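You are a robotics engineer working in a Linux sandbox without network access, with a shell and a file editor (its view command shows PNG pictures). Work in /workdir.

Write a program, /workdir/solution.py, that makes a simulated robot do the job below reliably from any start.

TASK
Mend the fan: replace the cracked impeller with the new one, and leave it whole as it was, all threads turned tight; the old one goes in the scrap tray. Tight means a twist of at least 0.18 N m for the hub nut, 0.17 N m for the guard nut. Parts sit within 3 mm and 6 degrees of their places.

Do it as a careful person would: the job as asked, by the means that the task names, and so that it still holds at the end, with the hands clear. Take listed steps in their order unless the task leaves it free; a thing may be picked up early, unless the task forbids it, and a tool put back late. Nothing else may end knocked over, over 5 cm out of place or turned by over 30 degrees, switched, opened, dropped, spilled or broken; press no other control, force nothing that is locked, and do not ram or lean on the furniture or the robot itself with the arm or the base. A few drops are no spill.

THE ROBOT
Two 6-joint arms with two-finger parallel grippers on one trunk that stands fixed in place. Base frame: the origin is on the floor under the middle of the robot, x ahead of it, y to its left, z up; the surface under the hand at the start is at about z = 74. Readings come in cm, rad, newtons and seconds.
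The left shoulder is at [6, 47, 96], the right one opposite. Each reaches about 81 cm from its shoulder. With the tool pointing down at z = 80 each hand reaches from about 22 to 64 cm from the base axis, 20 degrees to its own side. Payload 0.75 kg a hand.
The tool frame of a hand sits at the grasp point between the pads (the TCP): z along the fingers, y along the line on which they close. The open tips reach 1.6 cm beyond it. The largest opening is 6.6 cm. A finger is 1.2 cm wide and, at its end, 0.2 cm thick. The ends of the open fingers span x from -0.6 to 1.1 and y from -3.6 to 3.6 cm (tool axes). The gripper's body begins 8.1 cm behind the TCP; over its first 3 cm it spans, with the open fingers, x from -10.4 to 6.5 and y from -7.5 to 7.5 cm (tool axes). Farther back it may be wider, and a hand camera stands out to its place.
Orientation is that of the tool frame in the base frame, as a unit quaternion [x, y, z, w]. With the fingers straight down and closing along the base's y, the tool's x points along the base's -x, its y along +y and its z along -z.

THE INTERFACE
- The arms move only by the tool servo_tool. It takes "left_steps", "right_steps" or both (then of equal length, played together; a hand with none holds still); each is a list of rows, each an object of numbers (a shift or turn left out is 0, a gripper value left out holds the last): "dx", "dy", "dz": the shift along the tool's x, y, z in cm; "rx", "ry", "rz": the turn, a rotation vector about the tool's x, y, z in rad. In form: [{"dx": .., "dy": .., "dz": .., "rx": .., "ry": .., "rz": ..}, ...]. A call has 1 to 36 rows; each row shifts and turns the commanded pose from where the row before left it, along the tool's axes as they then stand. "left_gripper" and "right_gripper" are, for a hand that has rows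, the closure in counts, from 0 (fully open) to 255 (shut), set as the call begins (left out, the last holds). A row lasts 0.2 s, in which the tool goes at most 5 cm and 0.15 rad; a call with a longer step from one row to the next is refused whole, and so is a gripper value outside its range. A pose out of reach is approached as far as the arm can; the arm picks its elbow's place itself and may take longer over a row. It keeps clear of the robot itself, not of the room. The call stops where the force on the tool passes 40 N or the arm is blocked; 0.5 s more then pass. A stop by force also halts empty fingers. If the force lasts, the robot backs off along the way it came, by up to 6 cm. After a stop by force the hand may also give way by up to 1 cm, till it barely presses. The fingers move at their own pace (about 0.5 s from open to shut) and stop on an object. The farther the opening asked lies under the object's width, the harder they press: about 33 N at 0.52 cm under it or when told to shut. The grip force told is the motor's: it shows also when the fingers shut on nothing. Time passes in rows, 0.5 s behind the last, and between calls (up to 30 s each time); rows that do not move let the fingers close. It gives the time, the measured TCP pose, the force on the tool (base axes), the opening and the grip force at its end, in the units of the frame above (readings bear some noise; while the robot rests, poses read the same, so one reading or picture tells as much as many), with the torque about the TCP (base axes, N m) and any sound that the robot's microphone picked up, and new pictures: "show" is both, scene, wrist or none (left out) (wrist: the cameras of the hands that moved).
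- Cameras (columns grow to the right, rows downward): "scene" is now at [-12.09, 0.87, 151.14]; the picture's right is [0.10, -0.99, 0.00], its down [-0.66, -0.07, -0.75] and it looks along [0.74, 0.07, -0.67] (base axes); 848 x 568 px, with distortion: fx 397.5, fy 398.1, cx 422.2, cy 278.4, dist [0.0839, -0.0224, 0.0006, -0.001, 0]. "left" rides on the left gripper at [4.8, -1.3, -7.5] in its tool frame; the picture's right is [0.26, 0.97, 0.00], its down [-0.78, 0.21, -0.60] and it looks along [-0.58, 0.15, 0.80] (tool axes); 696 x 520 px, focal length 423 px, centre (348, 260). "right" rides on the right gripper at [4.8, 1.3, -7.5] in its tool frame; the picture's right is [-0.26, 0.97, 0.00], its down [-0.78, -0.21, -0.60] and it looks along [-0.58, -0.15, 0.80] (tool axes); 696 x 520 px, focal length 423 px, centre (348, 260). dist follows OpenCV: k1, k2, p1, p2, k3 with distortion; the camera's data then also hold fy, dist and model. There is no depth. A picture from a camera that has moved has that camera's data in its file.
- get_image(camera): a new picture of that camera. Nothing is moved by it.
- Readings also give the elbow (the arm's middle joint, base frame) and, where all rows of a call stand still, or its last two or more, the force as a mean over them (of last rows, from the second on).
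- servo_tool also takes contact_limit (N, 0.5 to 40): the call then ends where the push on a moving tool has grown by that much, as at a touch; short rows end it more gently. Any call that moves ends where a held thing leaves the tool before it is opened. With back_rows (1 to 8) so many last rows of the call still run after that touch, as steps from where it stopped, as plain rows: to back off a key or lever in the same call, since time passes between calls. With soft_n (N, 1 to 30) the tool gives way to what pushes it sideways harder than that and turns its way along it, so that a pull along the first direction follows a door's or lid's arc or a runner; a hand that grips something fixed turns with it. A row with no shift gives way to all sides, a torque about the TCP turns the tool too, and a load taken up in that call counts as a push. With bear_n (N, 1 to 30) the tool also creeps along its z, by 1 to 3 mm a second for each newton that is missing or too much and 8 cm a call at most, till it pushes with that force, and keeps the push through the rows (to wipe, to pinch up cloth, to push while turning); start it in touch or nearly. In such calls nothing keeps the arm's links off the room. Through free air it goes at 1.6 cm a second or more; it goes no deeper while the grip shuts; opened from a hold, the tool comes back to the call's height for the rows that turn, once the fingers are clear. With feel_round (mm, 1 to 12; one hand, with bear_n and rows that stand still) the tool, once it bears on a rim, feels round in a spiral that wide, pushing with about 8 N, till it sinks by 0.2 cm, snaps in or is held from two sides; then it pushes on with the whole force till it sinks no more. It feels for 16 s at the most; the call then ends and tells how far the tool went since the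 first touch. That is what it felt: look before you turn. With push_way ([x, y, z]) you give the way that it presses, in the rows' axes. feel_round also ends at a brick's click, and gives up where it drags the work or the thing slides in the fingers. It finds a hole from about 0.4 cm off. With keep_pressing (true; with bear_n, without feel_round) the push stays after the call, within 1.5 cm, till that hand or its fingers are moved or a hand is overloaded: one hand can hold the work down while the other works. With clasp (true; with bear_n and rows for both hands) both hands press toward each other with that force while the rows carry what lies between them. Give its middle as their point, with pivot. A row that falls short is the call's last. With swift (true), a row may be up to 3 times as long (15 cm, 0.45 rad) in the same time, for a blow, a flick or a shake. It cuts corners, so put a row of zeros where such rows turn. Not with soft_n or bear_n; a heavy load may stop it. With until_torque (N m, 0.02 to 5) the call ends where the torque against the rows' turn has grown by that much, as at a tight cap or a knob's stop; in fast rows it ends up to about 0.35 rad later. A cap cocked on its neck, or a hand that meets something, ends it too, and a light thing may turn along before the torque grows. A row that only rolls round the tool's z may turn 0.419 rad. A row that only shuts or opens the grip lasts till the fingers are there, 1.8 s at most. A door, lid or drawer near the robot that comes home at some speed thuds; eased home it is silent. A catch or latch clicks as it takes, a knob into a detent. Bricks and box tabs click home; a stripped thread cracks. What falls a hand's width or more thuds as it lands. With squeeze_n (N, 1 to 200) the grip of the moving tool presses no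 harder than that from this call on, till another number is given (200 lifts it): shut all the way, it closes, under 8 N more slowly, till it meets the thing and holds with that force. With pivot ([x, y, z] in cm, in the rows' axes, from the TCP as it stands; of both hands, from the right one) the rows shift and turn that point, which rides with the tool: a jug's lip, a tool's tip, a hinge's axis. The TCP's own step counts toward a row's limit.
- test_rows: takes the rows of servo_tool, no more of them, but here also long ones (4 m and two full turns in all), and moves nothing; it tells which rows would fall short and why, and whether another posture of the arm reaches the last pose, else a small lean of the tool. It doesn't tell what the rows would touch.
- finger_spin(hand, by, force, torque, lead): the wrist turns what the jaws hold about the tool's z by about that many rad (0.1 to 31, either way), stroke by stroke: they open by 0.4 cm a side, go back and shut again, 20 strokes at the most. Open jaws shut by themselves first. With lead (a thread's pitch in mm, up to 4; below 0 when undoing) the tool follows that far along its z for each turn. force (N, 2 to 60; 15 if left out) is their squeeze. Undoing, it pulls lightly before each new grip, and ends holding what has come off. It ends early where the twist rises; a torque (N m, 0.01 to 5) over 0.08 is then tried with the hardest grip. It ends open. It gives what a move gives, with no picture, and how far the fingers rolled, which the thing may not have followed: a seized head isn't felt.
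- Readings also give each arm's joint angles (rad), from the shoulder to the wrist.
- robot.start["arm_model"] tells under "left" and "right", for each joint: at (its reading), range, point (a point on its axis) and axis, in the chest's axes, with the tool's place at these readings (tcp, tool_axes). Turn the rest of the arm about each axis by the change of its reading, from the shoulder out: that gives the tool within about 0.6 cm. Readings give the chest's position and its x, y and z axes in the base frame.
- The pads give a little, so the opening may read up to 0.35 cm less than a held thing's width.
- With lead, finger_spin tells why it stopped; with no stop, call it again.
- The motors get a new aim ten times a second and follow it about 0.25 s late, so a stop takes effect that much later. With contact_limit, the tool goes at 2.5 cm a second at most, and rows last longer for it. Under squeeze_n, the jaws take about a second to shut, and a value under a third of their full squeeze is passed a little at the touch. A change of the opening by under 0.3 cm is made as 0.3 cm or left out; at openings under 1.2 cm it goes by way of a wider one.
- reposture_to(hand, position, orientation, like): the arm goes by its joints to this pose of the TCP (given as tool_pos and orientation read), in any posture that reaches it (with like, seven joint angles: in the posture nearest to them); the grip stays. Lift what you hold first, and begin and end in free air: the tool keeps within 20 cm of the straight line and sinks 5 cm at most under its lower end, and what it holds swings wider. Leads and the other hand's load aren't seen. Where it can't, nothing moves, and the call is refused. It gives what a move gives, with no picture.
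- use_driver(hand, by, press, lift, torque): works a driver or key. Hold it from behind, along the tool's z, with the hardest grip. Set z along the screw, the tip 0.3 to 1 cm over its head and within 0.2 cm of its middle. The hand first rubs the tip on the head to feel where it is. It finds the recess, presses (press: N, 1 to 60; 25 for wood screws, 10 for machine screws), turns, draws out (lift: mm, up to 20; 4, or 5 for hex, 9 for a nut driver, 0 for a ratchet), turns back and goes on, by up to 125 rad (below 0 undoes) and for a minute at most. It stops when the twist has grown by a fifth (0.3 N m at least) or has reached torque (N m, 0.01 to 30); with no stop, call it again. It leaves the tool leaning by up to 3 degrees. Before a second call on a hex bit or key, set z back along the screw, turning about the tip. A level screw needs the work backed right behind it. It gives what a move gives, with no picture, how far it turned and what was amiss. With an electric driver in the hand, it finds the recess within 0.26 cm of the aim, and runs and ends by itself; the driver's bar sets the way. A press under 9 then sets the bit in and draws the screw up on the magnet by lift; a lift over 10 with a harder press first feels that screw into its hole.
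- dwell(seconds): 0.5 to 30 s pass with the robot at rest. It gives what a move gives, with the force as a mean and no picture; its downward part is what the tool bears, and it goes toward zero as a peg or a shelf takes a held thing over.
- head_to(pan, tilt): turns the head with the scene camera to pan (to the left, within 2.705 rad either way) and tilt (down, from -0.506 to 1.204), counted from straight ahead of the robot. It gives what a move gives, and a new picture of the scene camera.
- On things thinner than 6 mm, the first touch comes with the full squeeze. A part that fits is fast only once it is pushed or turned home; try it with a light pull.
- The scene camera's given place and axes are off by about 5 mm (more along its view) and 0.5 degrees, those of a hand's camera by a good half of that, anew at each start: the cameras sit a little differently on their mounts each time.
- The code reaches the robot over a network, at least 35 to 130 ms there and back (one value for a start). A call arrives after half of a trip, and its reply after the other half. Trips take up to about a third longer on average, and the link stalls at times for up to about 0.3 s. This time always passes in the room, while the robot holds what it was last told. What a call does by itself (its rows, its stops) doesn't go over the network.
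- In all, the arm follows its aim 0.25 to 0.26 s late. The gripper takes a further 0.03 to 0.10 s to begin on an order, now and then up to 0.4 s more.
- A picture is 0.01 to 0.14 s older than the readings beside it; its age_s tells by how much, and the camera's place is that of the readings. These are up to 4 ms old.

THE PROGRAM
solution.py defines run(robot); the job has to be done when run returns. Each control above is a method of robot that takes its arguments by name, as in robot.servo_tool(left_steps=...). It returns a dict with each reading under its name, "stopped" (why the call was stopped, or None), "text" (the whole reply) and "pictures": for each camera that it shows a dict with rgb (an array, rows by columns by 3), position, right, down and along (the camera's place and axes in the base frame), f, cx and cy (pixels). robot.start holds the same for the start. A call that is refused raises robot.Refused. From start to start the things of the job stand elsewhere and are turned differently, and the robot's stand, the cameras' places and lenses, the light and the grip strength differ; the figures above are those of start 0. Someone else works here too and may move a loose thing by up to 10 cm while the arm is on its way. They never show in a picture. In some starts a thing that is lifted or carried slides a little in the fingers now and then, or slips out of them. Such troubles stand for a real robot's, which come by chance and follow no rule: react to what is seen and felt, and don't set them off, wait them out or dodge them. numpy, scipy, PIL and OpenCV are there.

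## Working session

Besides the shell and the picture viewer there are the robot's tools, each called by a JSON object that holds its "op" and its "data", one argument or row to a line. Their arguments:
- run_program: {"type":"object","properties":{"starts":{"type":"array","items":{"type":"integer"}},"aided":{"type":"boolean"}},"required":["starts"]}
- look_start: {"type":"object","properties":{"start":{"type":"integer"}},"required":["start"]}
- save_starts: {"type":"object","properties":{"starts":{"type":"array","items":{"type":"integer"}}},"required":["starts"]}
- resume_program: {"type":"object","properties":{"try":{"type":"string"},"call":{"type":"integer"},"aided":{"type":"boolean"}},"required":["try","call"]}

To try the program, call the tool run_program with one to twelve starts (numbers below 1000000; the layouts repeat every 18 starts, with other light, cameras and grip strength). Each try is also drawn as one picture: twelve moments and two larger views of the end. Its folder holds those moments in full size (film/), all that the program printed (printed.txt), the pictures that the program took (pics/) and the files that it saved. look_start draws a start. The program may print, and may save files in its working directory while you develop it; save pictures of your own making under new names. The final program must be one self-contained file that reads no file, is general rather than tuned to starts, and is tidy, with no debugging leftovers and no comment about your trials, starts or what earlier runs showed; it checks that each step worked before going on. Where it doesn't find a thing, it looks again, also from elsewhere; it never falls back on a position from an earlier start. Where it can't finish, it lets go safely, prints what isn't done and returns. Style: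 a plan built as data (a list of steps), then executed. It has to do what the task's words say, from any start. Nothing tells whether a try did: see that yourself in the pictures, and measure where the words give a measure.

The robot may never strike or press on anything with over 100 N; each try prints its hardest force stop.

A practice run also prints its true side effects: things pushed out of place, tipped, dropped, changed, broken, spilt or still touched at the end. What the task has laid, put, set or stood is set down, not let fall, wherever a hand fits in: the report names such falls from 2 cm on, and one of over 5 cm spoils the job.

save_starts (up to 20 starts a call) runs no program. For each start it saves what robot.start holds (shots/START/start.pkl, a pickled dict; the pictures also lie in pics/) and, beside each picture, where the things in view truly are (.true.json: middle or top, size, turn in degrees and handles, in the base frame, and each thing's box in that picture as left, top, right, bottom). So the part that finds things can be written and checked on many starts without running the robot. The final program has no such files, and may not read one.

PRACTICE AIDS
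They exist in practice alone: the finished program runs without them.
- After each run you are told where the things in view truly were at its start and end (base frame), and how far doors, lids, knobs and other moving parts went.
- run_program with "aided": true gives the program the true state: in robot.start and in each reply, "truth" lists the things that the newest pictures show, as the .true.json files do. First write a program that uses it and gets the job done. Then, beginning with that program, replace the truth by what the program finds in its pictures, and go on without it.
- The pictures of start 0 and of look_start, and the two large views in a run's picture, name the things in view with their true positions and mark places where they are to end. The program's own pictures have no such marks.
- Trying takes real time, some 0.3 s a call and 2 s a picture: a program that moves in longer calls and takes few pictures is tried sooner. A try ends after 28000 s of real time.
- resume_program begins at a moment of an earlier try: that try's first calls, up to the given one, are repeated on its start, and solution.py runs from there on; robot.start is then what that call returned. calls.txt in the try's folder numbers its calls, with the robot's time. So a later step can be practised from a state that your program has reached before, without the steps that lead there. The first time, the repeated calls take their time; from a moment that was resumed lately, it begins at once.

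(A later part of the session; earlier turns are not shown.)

```bash
cd /workdir && cat src/p3_shapes.py src/p4_hand.py
```

```text
# ---------------------------------------------------------------- the parts, each upright on its own foot (cm)

class D:
    post_r = 9.9
    plate, plate_top = 10.95, 0.7
    nut_r, nut_head, nut_top, nut_seat = 1.22, 1.05, 2.15, 10.6
    ring_r = [3.0, 4.1, 5.2, 6.3, 7.4, 8.4]
    ring_z = [12.82, 12.82, 12.71, 12.375, 11.73, 10.64]
    wire, spoke = 0.14, 0.195
    knob_r, knob_foot, knob_top = 1.97, 12.48, 14.26
    rim_in, rim_out, rim_top = 8.112, 8.427, 10.14
    lug_half, lug_end = 1.06, 10.77
    stud_r, stud_face, stud_top = 0.3, 0.205, 11.35
    hub_nut_r, hub_nut_head, hub_nut_top, hub_seat = 1.474, 1.08, 2.11, 9.91
    hub_r, hub_top, hub_foot = 2.15, 4.1, 5.8
    hub_face, hub_side, bore = 1.953, 3.9, 0.437
    blade_r = [2.6, 5.0, 7.4, 7.37, 7.37, 7.37, 7.37, 6.4, 5.2]
    blade_a = [-0.177, -0.059, 0.0, -0.22, -0.44, -0.66, -0.889, -0.952, -1.022]
    blade_z = [2.07, 1.97, 1.89, 1.69, 1.32, 0.99, 0.65, 0.61, 0.54]
    eyelet_r, eyelet_top = 0.9, 10.56
    motor_r, motor_top, duct_foot = 3.3, 5.0, 5.0


def post(k, z=0.0):
    return spin(k * 2 * np.pi / 3) @ pose((D.post_r, 0, z))


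def mounted(T, shape):
    back = inverse(T)
    return lambda eye: placed(T, shape(apply(back, eye)))


def together(*shapes):
    return lambda eye: joined([shape(eye) for shape in shapes])


def guard_nut(eye):
    return drum(eye, D.nut_r, D.nut_head, D.nut_top, 36, kind=BLUE, weight=2.0)


def hub_nut(eye):
    return drum(eye, D.hub_nut_r, D.hub_nut_head, D.hub_nut_top, 40, kind=RED, weight=2.0)


def hub(eye):
    face, side = circle(D.hub_face, D.hub_top, 36), circle(D.hub_r, D.hub_side, 36)
    return joined([face, only(side, side.outward @ eye > 0), circle(D.bore, D.hub_top, 16, kind=DARK, weight=2.0)])


def blade_corners():
    return np.c_[D.blade_r * np.cos(D.blade_a), D.blade_r * np.sin(D.blade_a), D.blade_z]


def blades(eye):
    corners = blade_corners()
    blade = joined([line(a, b, 5) for a, b in zip(corners, corners[1:])])
    edges = joined([placed(spin(k * 2 * np.pi / 5), blade) for k in range(5)])
    return only(edges, ~behind(eye, edges.points, D.hub_r + 0.1, 0, D.hub_top))


impeller = together(hub, blades)


def lug(eye):
    """A lug and its stud, in the frame of their post."""
    root, end = D.rim_out + 0.15 - D.post_r, D.lug_end - D.post_r
    corners = [(x, side * D.lug_half, D.rim_top) for x, side in ((root, -1), (end, -1), (end, 1), (root, 1))]
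    return joined([line(a, b, 10) for a, b in zip(corners, corners[1:])] + [circle(D.stud_face, D.stud_top, 12)])


def frame(eye):
    rim = [circle(D.rim_out, D.rim_top, 90), circle(D.rim_in, D.rim_top, 90)]
    return joined(rim + [placed(post(k), lug(eye)) for k in range(3)] + [plate(eye)])


def plate(eye):
    sides = []
    for k in range(4):
        side = placed(spin(k * np.pi / 2), line((D.plate, -D.plate, D.plate_top), (D.plate, D.plate, D.plate_top), 36,
                                                outward=np.array([1, 0, 0]), kind=BLUE))
        if side.outward[0] @ eye > D.plate:
            side.points[:, 2] = 0
        sides.append(side)
    edges = joined(sides)
    return only(edges, ~behind(eye, edges.points, 8.8, 5, 11.5))


def guard(eye):
    """The guard, in the frame of the fan that it sits on."""
    parts = [circle(r, z, int(10 * r), radius=D.wire, kind=DARK) for r, z in zip(D.ring_r, D.ring_z)]
    bends = np.c_[D.ring_r, np.zeros(6), D.ring_z]
    spoke = joined([line(a + 0.25 * (b - a), a + 0.75 * (b - a), 3, radius=D.spoke, kind=DARK) for a, b in zip(bends, bends[1:])])
    wires = joined(parts + [placed(spin(k * np.pi / 3), spoke) for k in range(6)])
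    wires = only(wires, ~behind(eye, wires.points, D.knob_r + 0.2, D.knob_foot, D.knob_top))
    return joined([wires, drum(eye, D.knob_r, D.knob_foot, D.knob_top, 40)])


def eyelet(eye):
    rim = drum(eye, D.eyelet_r, D.rim_top, D.eyelet_top, 24, kind=DARK, weight=2.0)
    return only(rim, rim.outward[:, 0] > -0.9)


def stud(eye):
    """A stud that stands out of its eyelet, with what shows of the lug."""
    edges = lug(eye)
    edges = only(edges, ~behind(eye, edges.points, D.eyelet_r + 0.15, D.rim_top, D.eyelet_top))
    shoulder = circle(D.stud_r, D.stud_top - 0.1, 16, kind=WHITE, weight=2.0)
    across = np.cross(UP, eye) / length(eye[:2])
    sides = [line(D.stud_r * out + 10.8 * UP, D.stud_r * out + 11.2 * UP, 4, outward=out, kind=WHITE, weight=2.0)
             for out in (across, -across)]
    return joined([edges, only(shoulder, shoulder.outward @ eye < 0)] + sides)


def loose_guard(eye):
    return together(guard, *(mounted(post(k), eyelet) for k in range(3)))(eye)


def closed_fan(nuts):
    return together(plate, guard, *(mounted(post(k, D.nut_seat), guard_nut) for k in nuts))


# ---------------------------------------------------------------- an arm with its hand

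JOINTS = [0, 1, 3, 4, 5, 6]                                  # the third reading is a dummy
STICTION = np.array([6, -13, 10, 8, 8, 9]) * 1e-3            # rad that a joint trails by; signs keep the wiggle small
WIDEST = 6.6
ROLL_LIMIT = 2.88


class Trouble(Exception):
    """A step didn't work."""


def camera_pose(picture):
    return pose(picture["position"], np.stack([picture[axis] for axis in ("right", "down", "along")], 1))


class Hand:
    def __init__(self, robot, side):
        self.robot, self.side = robot, side
        model = robot.start["arm_model"][side]
        chest = pose(robot.start["chest position"], np.array(robot.start["chest axes"]).T)
        self.zero = np.array(model["at"])[JOINTS]
        self.points = apply(chest, np.array(model["point"])[JOINTS])
        self.axes = np.array(model["axis"])[JOINTS] @ chest[:3, :3].T
        self.axes /= np.linalg.norm(self.axes, axis=1)[:, None]
        self.rest = chest @ pose(model["tcp"], np.array(model["tool_axes"]).T)
        self.roll_sense = np.sign(self.axes[5] @ self.rest[:3, 2])
        self.shoulder = self.points[0, :2]
        self.read(robot.start)
        self.aim, self.lag = self.tool, np.zeros(6)
        self.mount = inverse(self.tool) @ camera_pose(robot.start["pictures"][side])

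    def read(self, reply):
        side = self.side
        self.reply = reply
        self.joints = np.array(reply[side + "_joint angles"])[JOINTS]
        self.tool = pose(reply[side + "_tool_pos"], Rotation.from_quat(reply[side + "_orientation"]).as_matrix())
        self.force, self.torque = np.array(reply[side + "_wrist_force"]), np.array(reply[side + "_torque"])
        self.opening = reply[side + "_opening"]

    def forward(self, joints):
        """The tool's pose at these joint angles, and how it changes with each of them."""
        T, axes, points = np.eye(4), [], []
        for axis, point, angle in zip(self.axes, self.points, joints - self.zero):
            axes.append(T[:3, :3] @ axis)
            points.append(apply(T, point))
            T = T @ pose(point, axis * angle) @ pose(-point)
        T = T @ self.rest
        return T, np.r_[np.cross(axes, T[:3, 3] - points).T, np.transpose(axes)]

    def solve(self, T):
        """Joint angles for a pose of the tool."""
        joints = self.joints.copy()
        for _ in range(60):
            now, slope = self.forward(joints)
            step = np.linalg.lstsq(slope, difference(T, now), rcond=None)[0]
            joints += step * min(1, 0.4 / (np.abs(step).max() + 1e-12))
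            if np.abs(step).max() < 1e-5:
                joints[5] = wrap(joints[5])
                return joints
        raise Trouble("a place is out of the %s arm's reach" % self.side)

    def roll_at(self, T):
        """The wrist's roll at a pose, counted about the tool's z."""
        return self.roll_sense * self.solve(T)[5]

    def rolled(self, T, roll):
        """The same place and lean as T, with the wrist at this roll."""
        return T @ spin(roll - self.roll_at(T))

    def within_roll(self, T):
        """T, turned about the tool's z if it lies near the end of the wrist's range."""
        return self.rolled(T, np.clip(self.roll_at(T), -ROLL_LIMIT, ROLL_LIMIT))

    def play(self, poses, width=None, **how):
        """Runs the commanded pose through these poses; gives the reason if it was stopped."""
        for first in range(0, len(poses), 36):
            rows = []
            for T in poses[first:first + 36]:
                step = inverse(self.aim) @ T
                rows.append(dict(zip(("dx", "dy", "dz", "rx", "ry", "rz"), map(float, np.r_[step[:3, 3], rotvec(step)]))))
                self.aim = T
            order = {self.side + "_steps": rows}
            if width is not None:
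                order[self.side + "_gripper"] = int(round(255 * (1 - width / WIDEST)))
            self.read(self.robot.servo_tool(**order, **how))
            if self.reply["stopped"] or "bear_n" in how or "soft_n" in how:
                self.aim = self.tool
            if self.reply["stopped"]:
                break
        return self.reply["stopped"]

    def way(self, T, step=3.5):
        """Poses on the straight way from the commanded pose to T, the wrist rolling within its range."""
        first, last = self.roll_at(self.aim), self.roll_at(T)
        start = self.aim @ spin(-first)
        change = difference(T @ spin(-last), start)
        turn = length(change[3:]) + abs(last - first)
        count = int(np.ceil(max(length(change[:3]) / step, turn / 0.14, 1)))
        return [nudged(start, change * t) @ spin(first + (last - first) * t) for t in np.arange(1, count + 1) / count]

    def move(self, T, step=3.5, **how):
        return self.play(self.way(nudged(T, self.lag), step), **how)

    def shift(self, by, step=3.5, **how):
        return self.play(self.way(pose(by) @ self.aim, step), **how)

    def grip(self, width, **how):
        self.play([self.aim], width, **how)

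    def roll(self, to, rise=0.0, rate=0.41, **how):
        angle = to - self.roll_at(self.aim)
        count = int(np.ceil(abs(angle) / rate + 1e-6))
        return self.play([self.aim @ pose((0, 0, -rise * t), (0, 0, angle * t)) for t in np.arange(1, count + 1) / count], **how)

    def settle(self, T, within=0.1, tries=4, step=3.5, **how):
        """Brings the read pose to T: a dying wiggle frees the joints from their friction, and what is left is corrected."""
        slope = self.forward(self.solve(T))[1]
        for _ in range(tries):
            goal = nudged(T, self.lag)
            wiggle = [nudged(goal, slope @ STICTION * 1.5 * (1 - 0.08 * i) * (-1) ** i) for i in range(10)]
            if self.play(self.way(goal, step) + wiggle + [goal], **how):
                return False
            miss = difference(T, self.tool)
            self.lag = self.lag + miss
            if length(miss[:3]) < within and length(miss[3:]) < 0.012:
                return True
        return False

    def look(self):
        view = View(self.robot.get_image(camera=self.side)["pictures"][self.side], self.tool @ self.mount)
        mask_fingers(view, self.tool, self.opening)
        return view

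    def calibrate(self):
        """Finds where the camera sits on the hand, from the fingers' outlines at two openings."""
        sights = []
        for width in (WIDEST, 2.4):
            self.grip(width)
            picture = self.robot.get_image(camera=self.side)["pictures"][self.side]
            sights.append((View(picture, np.eye(4)), mounted(inverse(self.mount), fingers(self.opening))))
        spread = (0.3, 0.3, 0.3, 0.006, 0.006, 0.006)
        starts = search(*sights[0], [pose((0, 0, z)) for z in (-0.5, -0.25, 0, 0.25, 0.5)], 45, keep=5)
        fit = max((refine(sights, T, spread, prior=np.eye(4)) for T in starts), key=lambda fit: fit.support)
        self.mount = self.mount @ inverse(fit.pose)
        return fit
```

```bash
cd /workdir && for f in rec dbg base base2 tight; do echo "#### $f"; cat dev/$f.py; done
```

```text
#### rec
import pickle as _pk, cv2 as _cv, os as _os
class Recorder:
    """Development only: logs every call and reply."""
    def __init__(self, robot):
        self._r, self.start, self.Refused, self.n = robot, robot.start, robot.Refused, 0
        self.truth=robot.start.get('truth'); self._f = open('rec.pkl', 'wb'); self._put('start', {}, robot.start)
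        if len(robot.start.get('pictures') or {})<3:
            self.start=dict(robot.start); self.start['pictures']={c:self.get_image(camera=c)['pictures'][c] for c in ('left','right','scene')}
    def _put(self, name, kw, r):
        r = dict(r)
        if r.get('pictures'):
            r['pictures'] = {c: dict(p, rgb=_cv.imencode('.png', p['rgb'])[1]) for c, p in r['pictures'].items()}
        _pk.dump((name, kw, r), self._f); self._f.flush()
    def note(self, *a):
        _pk.dump(('note', a, {}), self._f); self._f.flush()
    def __getattr__(self, name):
        def call(**kw):
            r = getattr(self._r, name)(**kw); self.n += 1
            self._put(name, kw, r)
            if r.get('pictures'): self.truth=r.get('truth')
            return r
        return call
#### dbg
np.set_printoptions(precision=2, suppress=True, linewidth=200)
def show6(d): return '%s %s'%(d[:3],np.degrees(d[3:]).round(1))
def say(h,tag,T=None):
    r=h.reply; extra=r['text'].split('head pan')[1].split('\n',1)[1:]
    print(tag,'#%d'%h.robot.n,'t',r['time_s'],'p',h.tool[:3,3],'err',show6(difference(h.tool,h.aim if T is None else T)),'q6 %.2f'%h.joints[5],'F',h.force,'T',h.torque,'w',h.opening,r['stopped'] or '',extra or '',flush=True)
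def things(tr,name): return [t for t in tr or [] if t['name']==name]
def truth(h,*names):
    print('   truth',[(t['name'][-5:],t.get('centre'),t['yaw'],t.get('tilt')) for t in h.robot.truth or [] if t['name'] in names],flush=True)
_look=Hand.look
def _look2(self,tag=''):
    v=_look(self); self.robot.note('pic',tag,v.camera,self.tool,self.opening); return v
Hand.look=_look2
import pickle, os, glob
def checkpoint(robot,state):
    pickle.dump(state,open('state_%d.pkl'%robot.n,'wb'))
def hand_state(h): return {k:v for k,v in h.__dict__.items() if k not in('robot','reply')}
def restore(robot,path,side='left',key='L'):
    st=pickle.load(open('/workdir/runs/'+path,'rb'));h=Hand(robot,side);h.__dict__.update(st[key]);return h,st
#### base
FANSP=(1,1,1,.06,.06,.1)
NUTSP=(.4,.4,.3,.001,.001,.001)
class Lab:
    def __init__(s,robot):
        s.robot=robot=Recorder(robot)
        s.L,s.R=L,R=Hand(robot,'left'),Hand(robot,'right')
        fr=things(robot.start['truth'],'fan frame')[0];fan=pose(np.r_[fr['centre'][:2],74],(0,0,np.radians(fr['yaw']+90)))
        R.move(pose((30,-40,105))@spin(np.pi)@DOWNWARD)
        L.move(L.rolled(pose((38,45,98))@DOWNWARD,0))
        L.calibrate()
        L.move(L.rolled(pose(fan[:3,3]+[0,0,28])@DOWNWARD,0),width=3.2)
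        s.on=[0,1,2];s.rise=[0,0,0]
        s.fan=locate(L.look('top'),closed_fan(s.on),fan,FANSP,60,(-.08,0,.08),(-1,0,1)).pose
        s.variant=int(os.getcwd().split('start')[-1].split('/')[0])//18
    def angle(s,k):
        t=s.robot.truth;fr=things(t,'fan frame')
        N=[n for n in things(t,'guard nut') if length(np.array(n['centre'][:2])-(s.fan@post(k))[:2,3])<5]
        return wrap(N[0]['yaw']-fr[0]['yaw'],360) if N and fr else np.nan
    def centre(s,nut,z,roll,tol=0.15,look_first=False):
        L=s.L
        for i in range(4):
            def goal(): return L.rolled(nut@pose((0,0,z+FINGER_TIP))@DOWNWARD,roll)@pose((0.08,0,0))
            if i or not look_first: L.settle(goal(),tol,tries=2)
            f=locate(L.look('open'),guard_nut,nut,NUTSP,18)
            if f.support<0.5: raise Trouble('lost')
            nut=f.pose;e=difference(L.tool,goal())
            if length(e[:2])<tol and abs(e[2])<1.5*tol: break
        return nut
    def approach(s,k,roll,z=1.5):
        L=s.L
        def at(z): return L.within_roll(s.fan@post(k,z+FINGER_TIP)@DOWNWARD)
        L.move(at(16),width=3.2)
        L.settle(at(14),0.3,2)
        s.fan=locate(L.look('nut'),closed_fan(s.on),s.fan,FANSP,24).pose
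        nut=s.fan@post(k,D.nut_seat+s.rise[k])
        L.roll(roll)
        nut=s.centre(nut,2.7,roll,0.2)
        return s.centre(nut,z,roll)
    def radial_roll(s,k):
        return min((s.L.roll_at(s.fan@post(k,14)@spin(a)@DOWNWARD) for a in (np.pi/2,-np.pi/2)),key=abs)
    def loosen(s,k,turns=2):
        L=s.L;nut=s.approach(k,ROLL_LIMIT)
        for t in range(4):
            L.grip(0);r0=L.roll_at(L.tool);low=0
            for i in range(16):
                L.play([L.aim@spin(-0.08)])
                low=low+1 if abs(L.torque[2])<0.13 else 0
                if low>=3 and i>=12: break
            if low>=3: break
            L.grip(3.2);L.roll(ROLL_LIMIT);nut=s.centre(nut,1.5,ROLL_LIMIT,0.2,True)
        L.roll(-ROLL_LIMIT,0.08)
        for n in range(turns-1):
            L.grip(3.2);L.roll(ROLL_LIMIT);nut=s.centre(lifted(nut,.09),1.5,ROLL_LIMIT,0.25,True);L.grip(0);L.roll(-ROLL_LIMIT,0.09)
        L.grip(3.2);L.look('loose');print('loosened',k,t,s.angle(k),flush=True);L.shift((0,0,3));s.rise[k]=0.09*turns
    def creep(s,k,sense,count,limit=9,step=0.07):
        L=s.L;L.grip(0);L.look('held');a=s.angle(k);o=[];r0=L.roll_at(L.tool);high=0
        for i in range(count):
            L.play([L.aim@spin(sense*step)]);o.append('%.0f:%.0f'%(a-np.degrees(L.roll_at(L.tool)-r0),100*abs(L.torque[2])))
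            if abs(L.torque[2])>limit: break
        L.look('after');print('TURN',k,' '.join(o),'->',s.angle(k),flush=True)
        return s.angle(k)
    def knob(s,k):
        L=s.L
        def at(z): return L.within_roll(s.fan@spin(k*2*np.pi/3)@pose((0,0,z+FINGER_TIP))@DOWNWARD)
        L.move(at(18),width=5.2);L.settle(at(15.5),0.2,2)
        s.fan=locate(L.look('knob'),closed_fan(s.on),s.fan,FANSP,24).pose
        L.settle(at(13.4),0.1);L.grip(0)
#### base2
FANSP=(1,1,1,.06,.06,.1)
NUTSP=(.4,.4,.3,.001,.001,.001)
def ring_points(r,*zs): return np.concatenate([circle(r,z,16).points for z in zs])
NUT_HULL=[np.r_[ring_points(D.nut_r,D.nut_head,D.nut_top),ring_points(0.8,0)]]
HUBNUT_HULL=[np.r_[ring_points(D.hub_nut_r,D.hub_nut_head,D.hub_nut_top),ring_points(1.1,0)]]
IMP_HULL=[ring_points(D.hub_r,0,D.hub_top)]+[apply(spin(k*2*np.pi/5),np.r_[blade_corners(),[[1.6,-1.5,0.3],[2.1,-0.3,2.1]]]) for k in range(5)]
class Asm:
    def __init__(s,robot,state='023_start10/state_235.pkl'):
        s.robot=robot=Recorder(robot)
        s.L,st=restore(robot,state);s.fan=st['fan'];s.st=st
    def up(s,z=97):
        s.L.shift((0,0,z-s.L.aim[2,3]))
    def centre(s,shape,T,z,roll,tol=0.15,look_first=False,sp=NUTSP,reach=18,turns=(0,)):
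        L=s.L
        for i in range(4):
            def goal(): return L.rolled(T@pose((0,0,z+FINGER_TIP))@DOWNWARD,roll)@pose((0.06,0,0))
            if i or not look_first: L.settle(goal(),tol,tries=2)
            f=locate(L.look('open'),shape,T,sp,reach,turns)
            if f.support<0.5: raise Trouble('lost %.2f'%f.support)
            T=f.pose;e=difference(L.tool,goal())
            if length(e[:2])<tol and abs(e[2])<1.5*tol: break
        return T
    def take_nut(s,shape,xy,width,z,roll=-2.8):
        L=s.L;s.up()
        T=pose(np.r_[xy,74],s.fan[:3,:3])
        L.move(L.rolled(pose(np.r_[xy,97])@DOWNWARD,roll),width=width)
        L.move(L.rolled(T@pose((0,0,7))@DOWNWARD,roll));L.grip(width)
        f=locate(L.look('find'),shape,T,(1,1,1,.001,.001,.001),60,lifts=(-1,0,1));T=f.pose;print('found',f.support,T[:3,3])
        T=s.centre(shape,T,2.7,roll,0.2);T=s.centre(shape,T,z,roll,0.1)
        L.grip(0);held=inverse(L.tool)@T;L.shift((0,0,3),1);
        f=refine([(L.look('held'),shape)],L.tool@held,NUTSP);s.held=inverse(L.tool)@f.pose;print('held',f.support,held[:3,3],s.held[:3,3],L.opening)
        s.up()
    def masked(s,hulls,tag):
        v=s.L.look(tag)
        for h in hulls: v.mask(v.project(apply(s.L.tool@s.held,h)))
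        return v
    def over(s,shape,hulls,place,z,roll,tol=0.06):
        L=s.L
        for i in range(4):
            def goal(): return L.rolled(s.fan@place@pose((0,0,z))@inverse(s.held),roll)
            L.settle(goal(),tol,tries=3)
            f=locate(s.masked(hulls,'over'),shape,s.fan,(.5,.5,.5,.02,.02,.03),18)
            print('  over %.2f'%f.support,f.count,show6(difference(f.pose@place,s.fan@place)),end='');s.fan=f.pose
            e=difference(L.tool@s.held,s.fan@place@pose((0,0,z)));print(' e',e[:3])
            if length(e[:2])<tol: break
BAND=np.abs(STICTION)
def onesided(L,T,k=2.6,n=4,gain=0.8):
    slope=L.forward(L.solve(T))[1]
    down=np.linalg.solve(slope,np.r_[0,0,-1,0,0,0])
    sense=np.where(np.abs(down)>0.001,np.sign(down),1)
    back=-slope@(sense*BAND)*k
    goal=nudged(T,L.lag)
    L.play(L.way(nudged(goal,back))+[nudged(goal,back)]+[nudged(goal,back*(1-t)) for t in np.arange(1,n+1)/n])
    miss=difference(T,L.tool);L.lag=L.lag+miss*(1 if length(miss[:3])>0.25 else 0.5)
    return miss
def extra(L): return L.reply['text'].split('head pan')[1].split('\n',1)[1:],L.reply['stopped']
def carrying(L,part,held,roll):
    """tool pose that puts the held round part at part, wrist at roll"""
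    T=part@inverse(held)
    return part@spin(L.roll_at(T)-roll)@inverse(held)

def tap(L,T,press,k=2.6,n=4):
    slope=L.forward(L.solve(T))[1]
    down=np.linalg.solve(slope,np.r_[0,0,-1,0,0,0])
    sense=np.where(np.abs(down)>0.001,np.sign(down),1)
    back=-slope@(sense*BAND)*k
    goal=nudged(T,L.lag);hover=lifted(goal,0.4)
    L.play([lifted(L.aim,z) for z in (1,2,2)]+[nudged(hover,back)]*2+[nudged(hover,back*(1-t)) for t in (.3,.6,.85,1)]+[lifted(goal,z) for z in np.linspace(0.22,-press,5)])
    miss=difference(T,L.tool);L.lag[:2]+=0.5*miss[:2];L.lag[5]+=0.5*miss[5]
    return -miss
def lower(L,force=3,step=0.1,count=15):
    f0=L.force[2]
    for i in range(count):
        L.shift((0,0,-step))
        if L.force[2]-f0>force: return True
def hunt(L,T,sigma=0.1,hole=0.05,count=15,press=0.25,aside=0.5):
    onesided(L,T@pose((0,aside,-0.5)));onesided(L,T@pose((0,aside,-0.4)));lower(L)
    first=difference(L.tool,T);top=first[2];print('top',first[:3],'%.1f'%L.force[2])
    ray=(T@L.mount)[:3,3]-(T@pose((0,0,3)))[:3,3];T=pose(ray*top/ray[2]*np.array([-1,-1,1])*[-1,-1,1])@T
    g=np.stack(np.meshgrid(*[np.arange(-.3,.301,.01)]*2),-1);chance=np.exp(-(g**2).sum(2)/2/sigma**2)
    for i in range(count):
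        aim=g.reshape(-1,2)[ndimage.gaussian_filter(chance,4).argmax()]
        d=tap(L,pose(np.r_[aim,0])@T,press);at=aim+d[:2];print('  tap',aim,at,'%.2f %.1f'%(d[2],L.force[2]),end=' ')
        if L.force[2]<3.5: lower(L,3,0.1,3);d[2]=difference(L.tool,T)[2];print('%.2f %.1f'%(d[2],L.force[2]),end=' ')
        print(flush=True)
        if d[2]<-0.12: return at
        chance*=1-0.9/(1+(np.linalg.norm(g-at,axis=2)/hole)**6)
def guard_hulls():
    H=[ring_points(D.knob_r,D.knob_foot,D.knob_top)]+[apply(post(k),ring_points(D.eyelet_r,D.rim_top,D.eyelet_top)) for k in range(3)]
    for r,z in zip(D.ring_r,D.ring_z):
        p=circle(r,z,30).points;H+=list(np.stack([p,np.roll(p,1,0)],1))
    b=np.c_[[2]+D.ring_r,np.zeros(7),D.ring_z[:1]+D.ring_z]
    for k in range(6):
        p=apply(spin(k*np.pi/3),b);H+=list(np.stack([p[1:],p[:-1]],1))
    return H
GUARD_HULL=guard_hulls()
def screw(s,shape,nut,width,tips,limit=0.3,coarse=5,count=10):
    L=s.L
    for n in range(count):
        if n>=coarse:
            o=[];r0=L.roll_at(L.tool);step=0.25
            while L.roll_at(L.aim)+step<2.92:
                L.play([L.aim@spin(step)]);o.append('%.0f:%.0f'%(np.degrees(L.roll_at(L.tool)-r0),100*L.torque[2]))
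                if abs(L.torque[2])>0.13: step=0.05
                if abs(L.torque[2])>limit: break
            print(' '.join(o))
        else: L.roll(ROLL_LIMIT,-0.09*(n>0))
        tq=L.torque[2];print(n,'stroke',L.force,'%.2f'%tq)
        if n==0:
            for i in range(7):
                L.shift((0,0,0.3))
                if L.force[2]<-6: break
            else: raise Trouble('not on')
            L.shift((0,0,-0.3*i))
        L.grip(width);L.roll(-ROLL_LIMIT)
        nut=s.centre(shape,nut,max(tips,12.1-(inverse(s.fan)@nut)[2,3] if tips>1.2 else 0),-ROLL_LIMIT,0.2,True)
        print('  nut %.2f'%(inverse(s.fan)@nut)[2,3],[(t['centre'],t['yaw']) for t in L.robot.truth if 'nut' in t['name'] and length(np.array(t['centre'][:2])-nut[:2,3])<2])
        if abs(tq)>limit or n==count-1: break
        L.grip(0)
    L.shift((0,0,4))
GSP=(.6,.6,.6,.1,.1,.05)
def refine_at(sights,T,spread,z,**kw):
    up=pose((0,0,z));f=refine([(v,mounted(inverse(up),sh)) for v,sh in sights],T@up,spread,**kw);return f._replace(pose=f.pose@inverse(up))
def take_guard(s,G):
    L=s.L
    def at(z): return G@spin(np.pi)@pose((0,0,z+FINGER_TIP))@DOWNWARD
    s.up();L.move(lifted(at(13.4),97-at(13.4)[2,3]),width=5.2);L.move(at(19));L.grip(5.2)
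    f=locate(L.look('guard'),loose_guard,G,FANSP,45,(-.1,0,.1),(-1,0,1));G=f.pose;print('guard',f.support,G[:3,3])
    L.settle(at(15.5),0.15);f=refine_at([(L.look('guard'),loose_guard)],G,GSP,12);G=f.pose
    L.settle(at(13.4),0.1);L.grip(0);held=inverse(L.tool)@G;L.shift((0,0,3),1)
    f=refine_at([(L.look('held'),loose_guard)],L.tool@held,GSP,13.5);s.held=inverse(L.tool)@f.pose;print('held',f.support,show6(difference(s.held@pose((0,0,13.5)),held@pose((0,0,13.5)))))
    s.up()
#### tight
class Tight(Lab):
    def __init__(s,robot,state):
        s.robot=robot=Recorder(robot)
        s.L,st=restore(robot,state);s.fan=st['fan'];s.on=[0,1,2];s.rise=st.get('rise',[0.1,0.1,0.1])
    def save(s): checkpoint(s.robot,dict(L=hand_state(s.L),fan=s.fan,rise=s.rise))
    def angle(s,k):
        return wrap(Lab.angle(s,k)-120*k,360)
    def to(s,k,target,fast=0,limit=0.36,step=0.06):
        L=s.L;nut=s.approach(k,-ROLL_LIMIT);L.grip(0);L.look('held');a=s.angle(k);need=np.radians((a-target)%360)
        if fast: L.roll(-ROLL_LIMIT+fast)
        need-=fast;n=int(np.ceil(need/step))
        s.creep(k,1,n,limit,need/n)
        L.grip(3.2);L.look('done');print(k,'wanted',target,'got',s.angle(k));L.shift((0,0,3))
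    def shoves(s,dirs,tag,by=1.5):
        L=s.L;s.knob(1);base=L.aim;L.look('m %s start'%tag)
        for a in dirs:
            d=s.fan[:3,:3]@np.array([np.cos(np.radians(a)),np.sin(np.radians(a)),0])
            L.play([pose(d*by*t)@base for t in (.3,.6,1,1)]);L.look('m %s %d'%(tag,a));print(tag,a,s.fan[:3,:3].T@L.force,s.fan[:3,:3].T@(L.tool-base)[:3,3])
            if a!=dirs[-1]: L.play([pose(d*by*t)@base for t in (.5,0)])
        L.play([pose(d*by*t)@base for t in (.8,.6,.5)],5.2);L.grip(5.2);L.look('m %s open'%tag);L.shift((0,0,4))
    def side(s,k,tag):
        L=s.L
        T=min((s.fan@post(k,12.3+FINGER_TIP)@spin(a)@DOWNWARD@pose((7,0,0)) for a in (np.pi/2,-np.pi/2)),key=lambda T:abs(length(T[:2,3]-L.shoulder)-38)+9*(abs(L.roll_at(T))>2.88))
        T=L.within_roll(T);L.move(lifted(T,4.5),width=6.6);L.settle(T,0.3,1);v=L.look('side %s %d'%(tag,k))
        a=locate(v,side_nut,s.fan@post(k,D.nut_seat+s.rise[k]),(.5,.5,.3,.001,.001,.001),24);N=a.pose
        P=pose(N[:3,3],(s.fan@post(k))[:3,:3])@pose((0,0,-D.nut_seat-s.rise[k]))
        b=refine([(v,eyelet)],P,(.15,.15,.001,.0001,.0001,.0001),reaches=(4,3,2,2,2))
        L.shift((0,0,4.5));return (inverse(P)@b.pose)[0,3]
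    def sides(s,tag):
        x=np.array([s.side(k,tag) for k in range(3)]);print('SHIFT',tag,(x*100).round(0),'sum %.0f'%(100*x.sum()),flush=True)
    def poke(s,a,by=2.0):
        L=s.L;d=s.fan[:3,:3]@np.array([np.cos(np.radians(a)),np.sin(np.radians(a)),0])
        R=min((s.fan@spin(np.radians(a)+b)@DOWNWARD for b in (np.pi/2,-np.pi/2)),key=lambda T:abs(L.roll_at(lifted(T,18))))
        def at(z): return pose(s.fan[:3,3],R[:3,:3])@pose((0,0,-z-FINGER_TIP))
        L.move(at(18),width=5.2);L.settle(at(15.5),0.2,2);s.fan=locate(L.look('knob'),closed_fan(s.on),s.fan,FANSP,24).pose
        L.settle(at(13.5),0.15);base=L.aim;p0=L.tool[:3,3]
        for i in range(1,9):
            L.play([pose(d*0.3*i)@base])
            if (L.tool[:3,3]-p0)@d>1.0: break
        print('poke',a,i,'%.2f'%((L.tool[:3,3]-p0)@d),'%.1f'%(L.force@d))
        L.play([pose(d*0.3*i*t)@base for t in (.6,.3,.2)]);L.shift((0,0,4))
def side_nut(eye): return joined([guard_nut(eye)]+[line(0.78*o+0.1*UP,0.78*o+0.45*UP,6,outward=o,kind=BLUE,weight=3.0) for o in (np.cross(UP,eye)/length(eye[:2])*sg for sg in (1,-1))])
```

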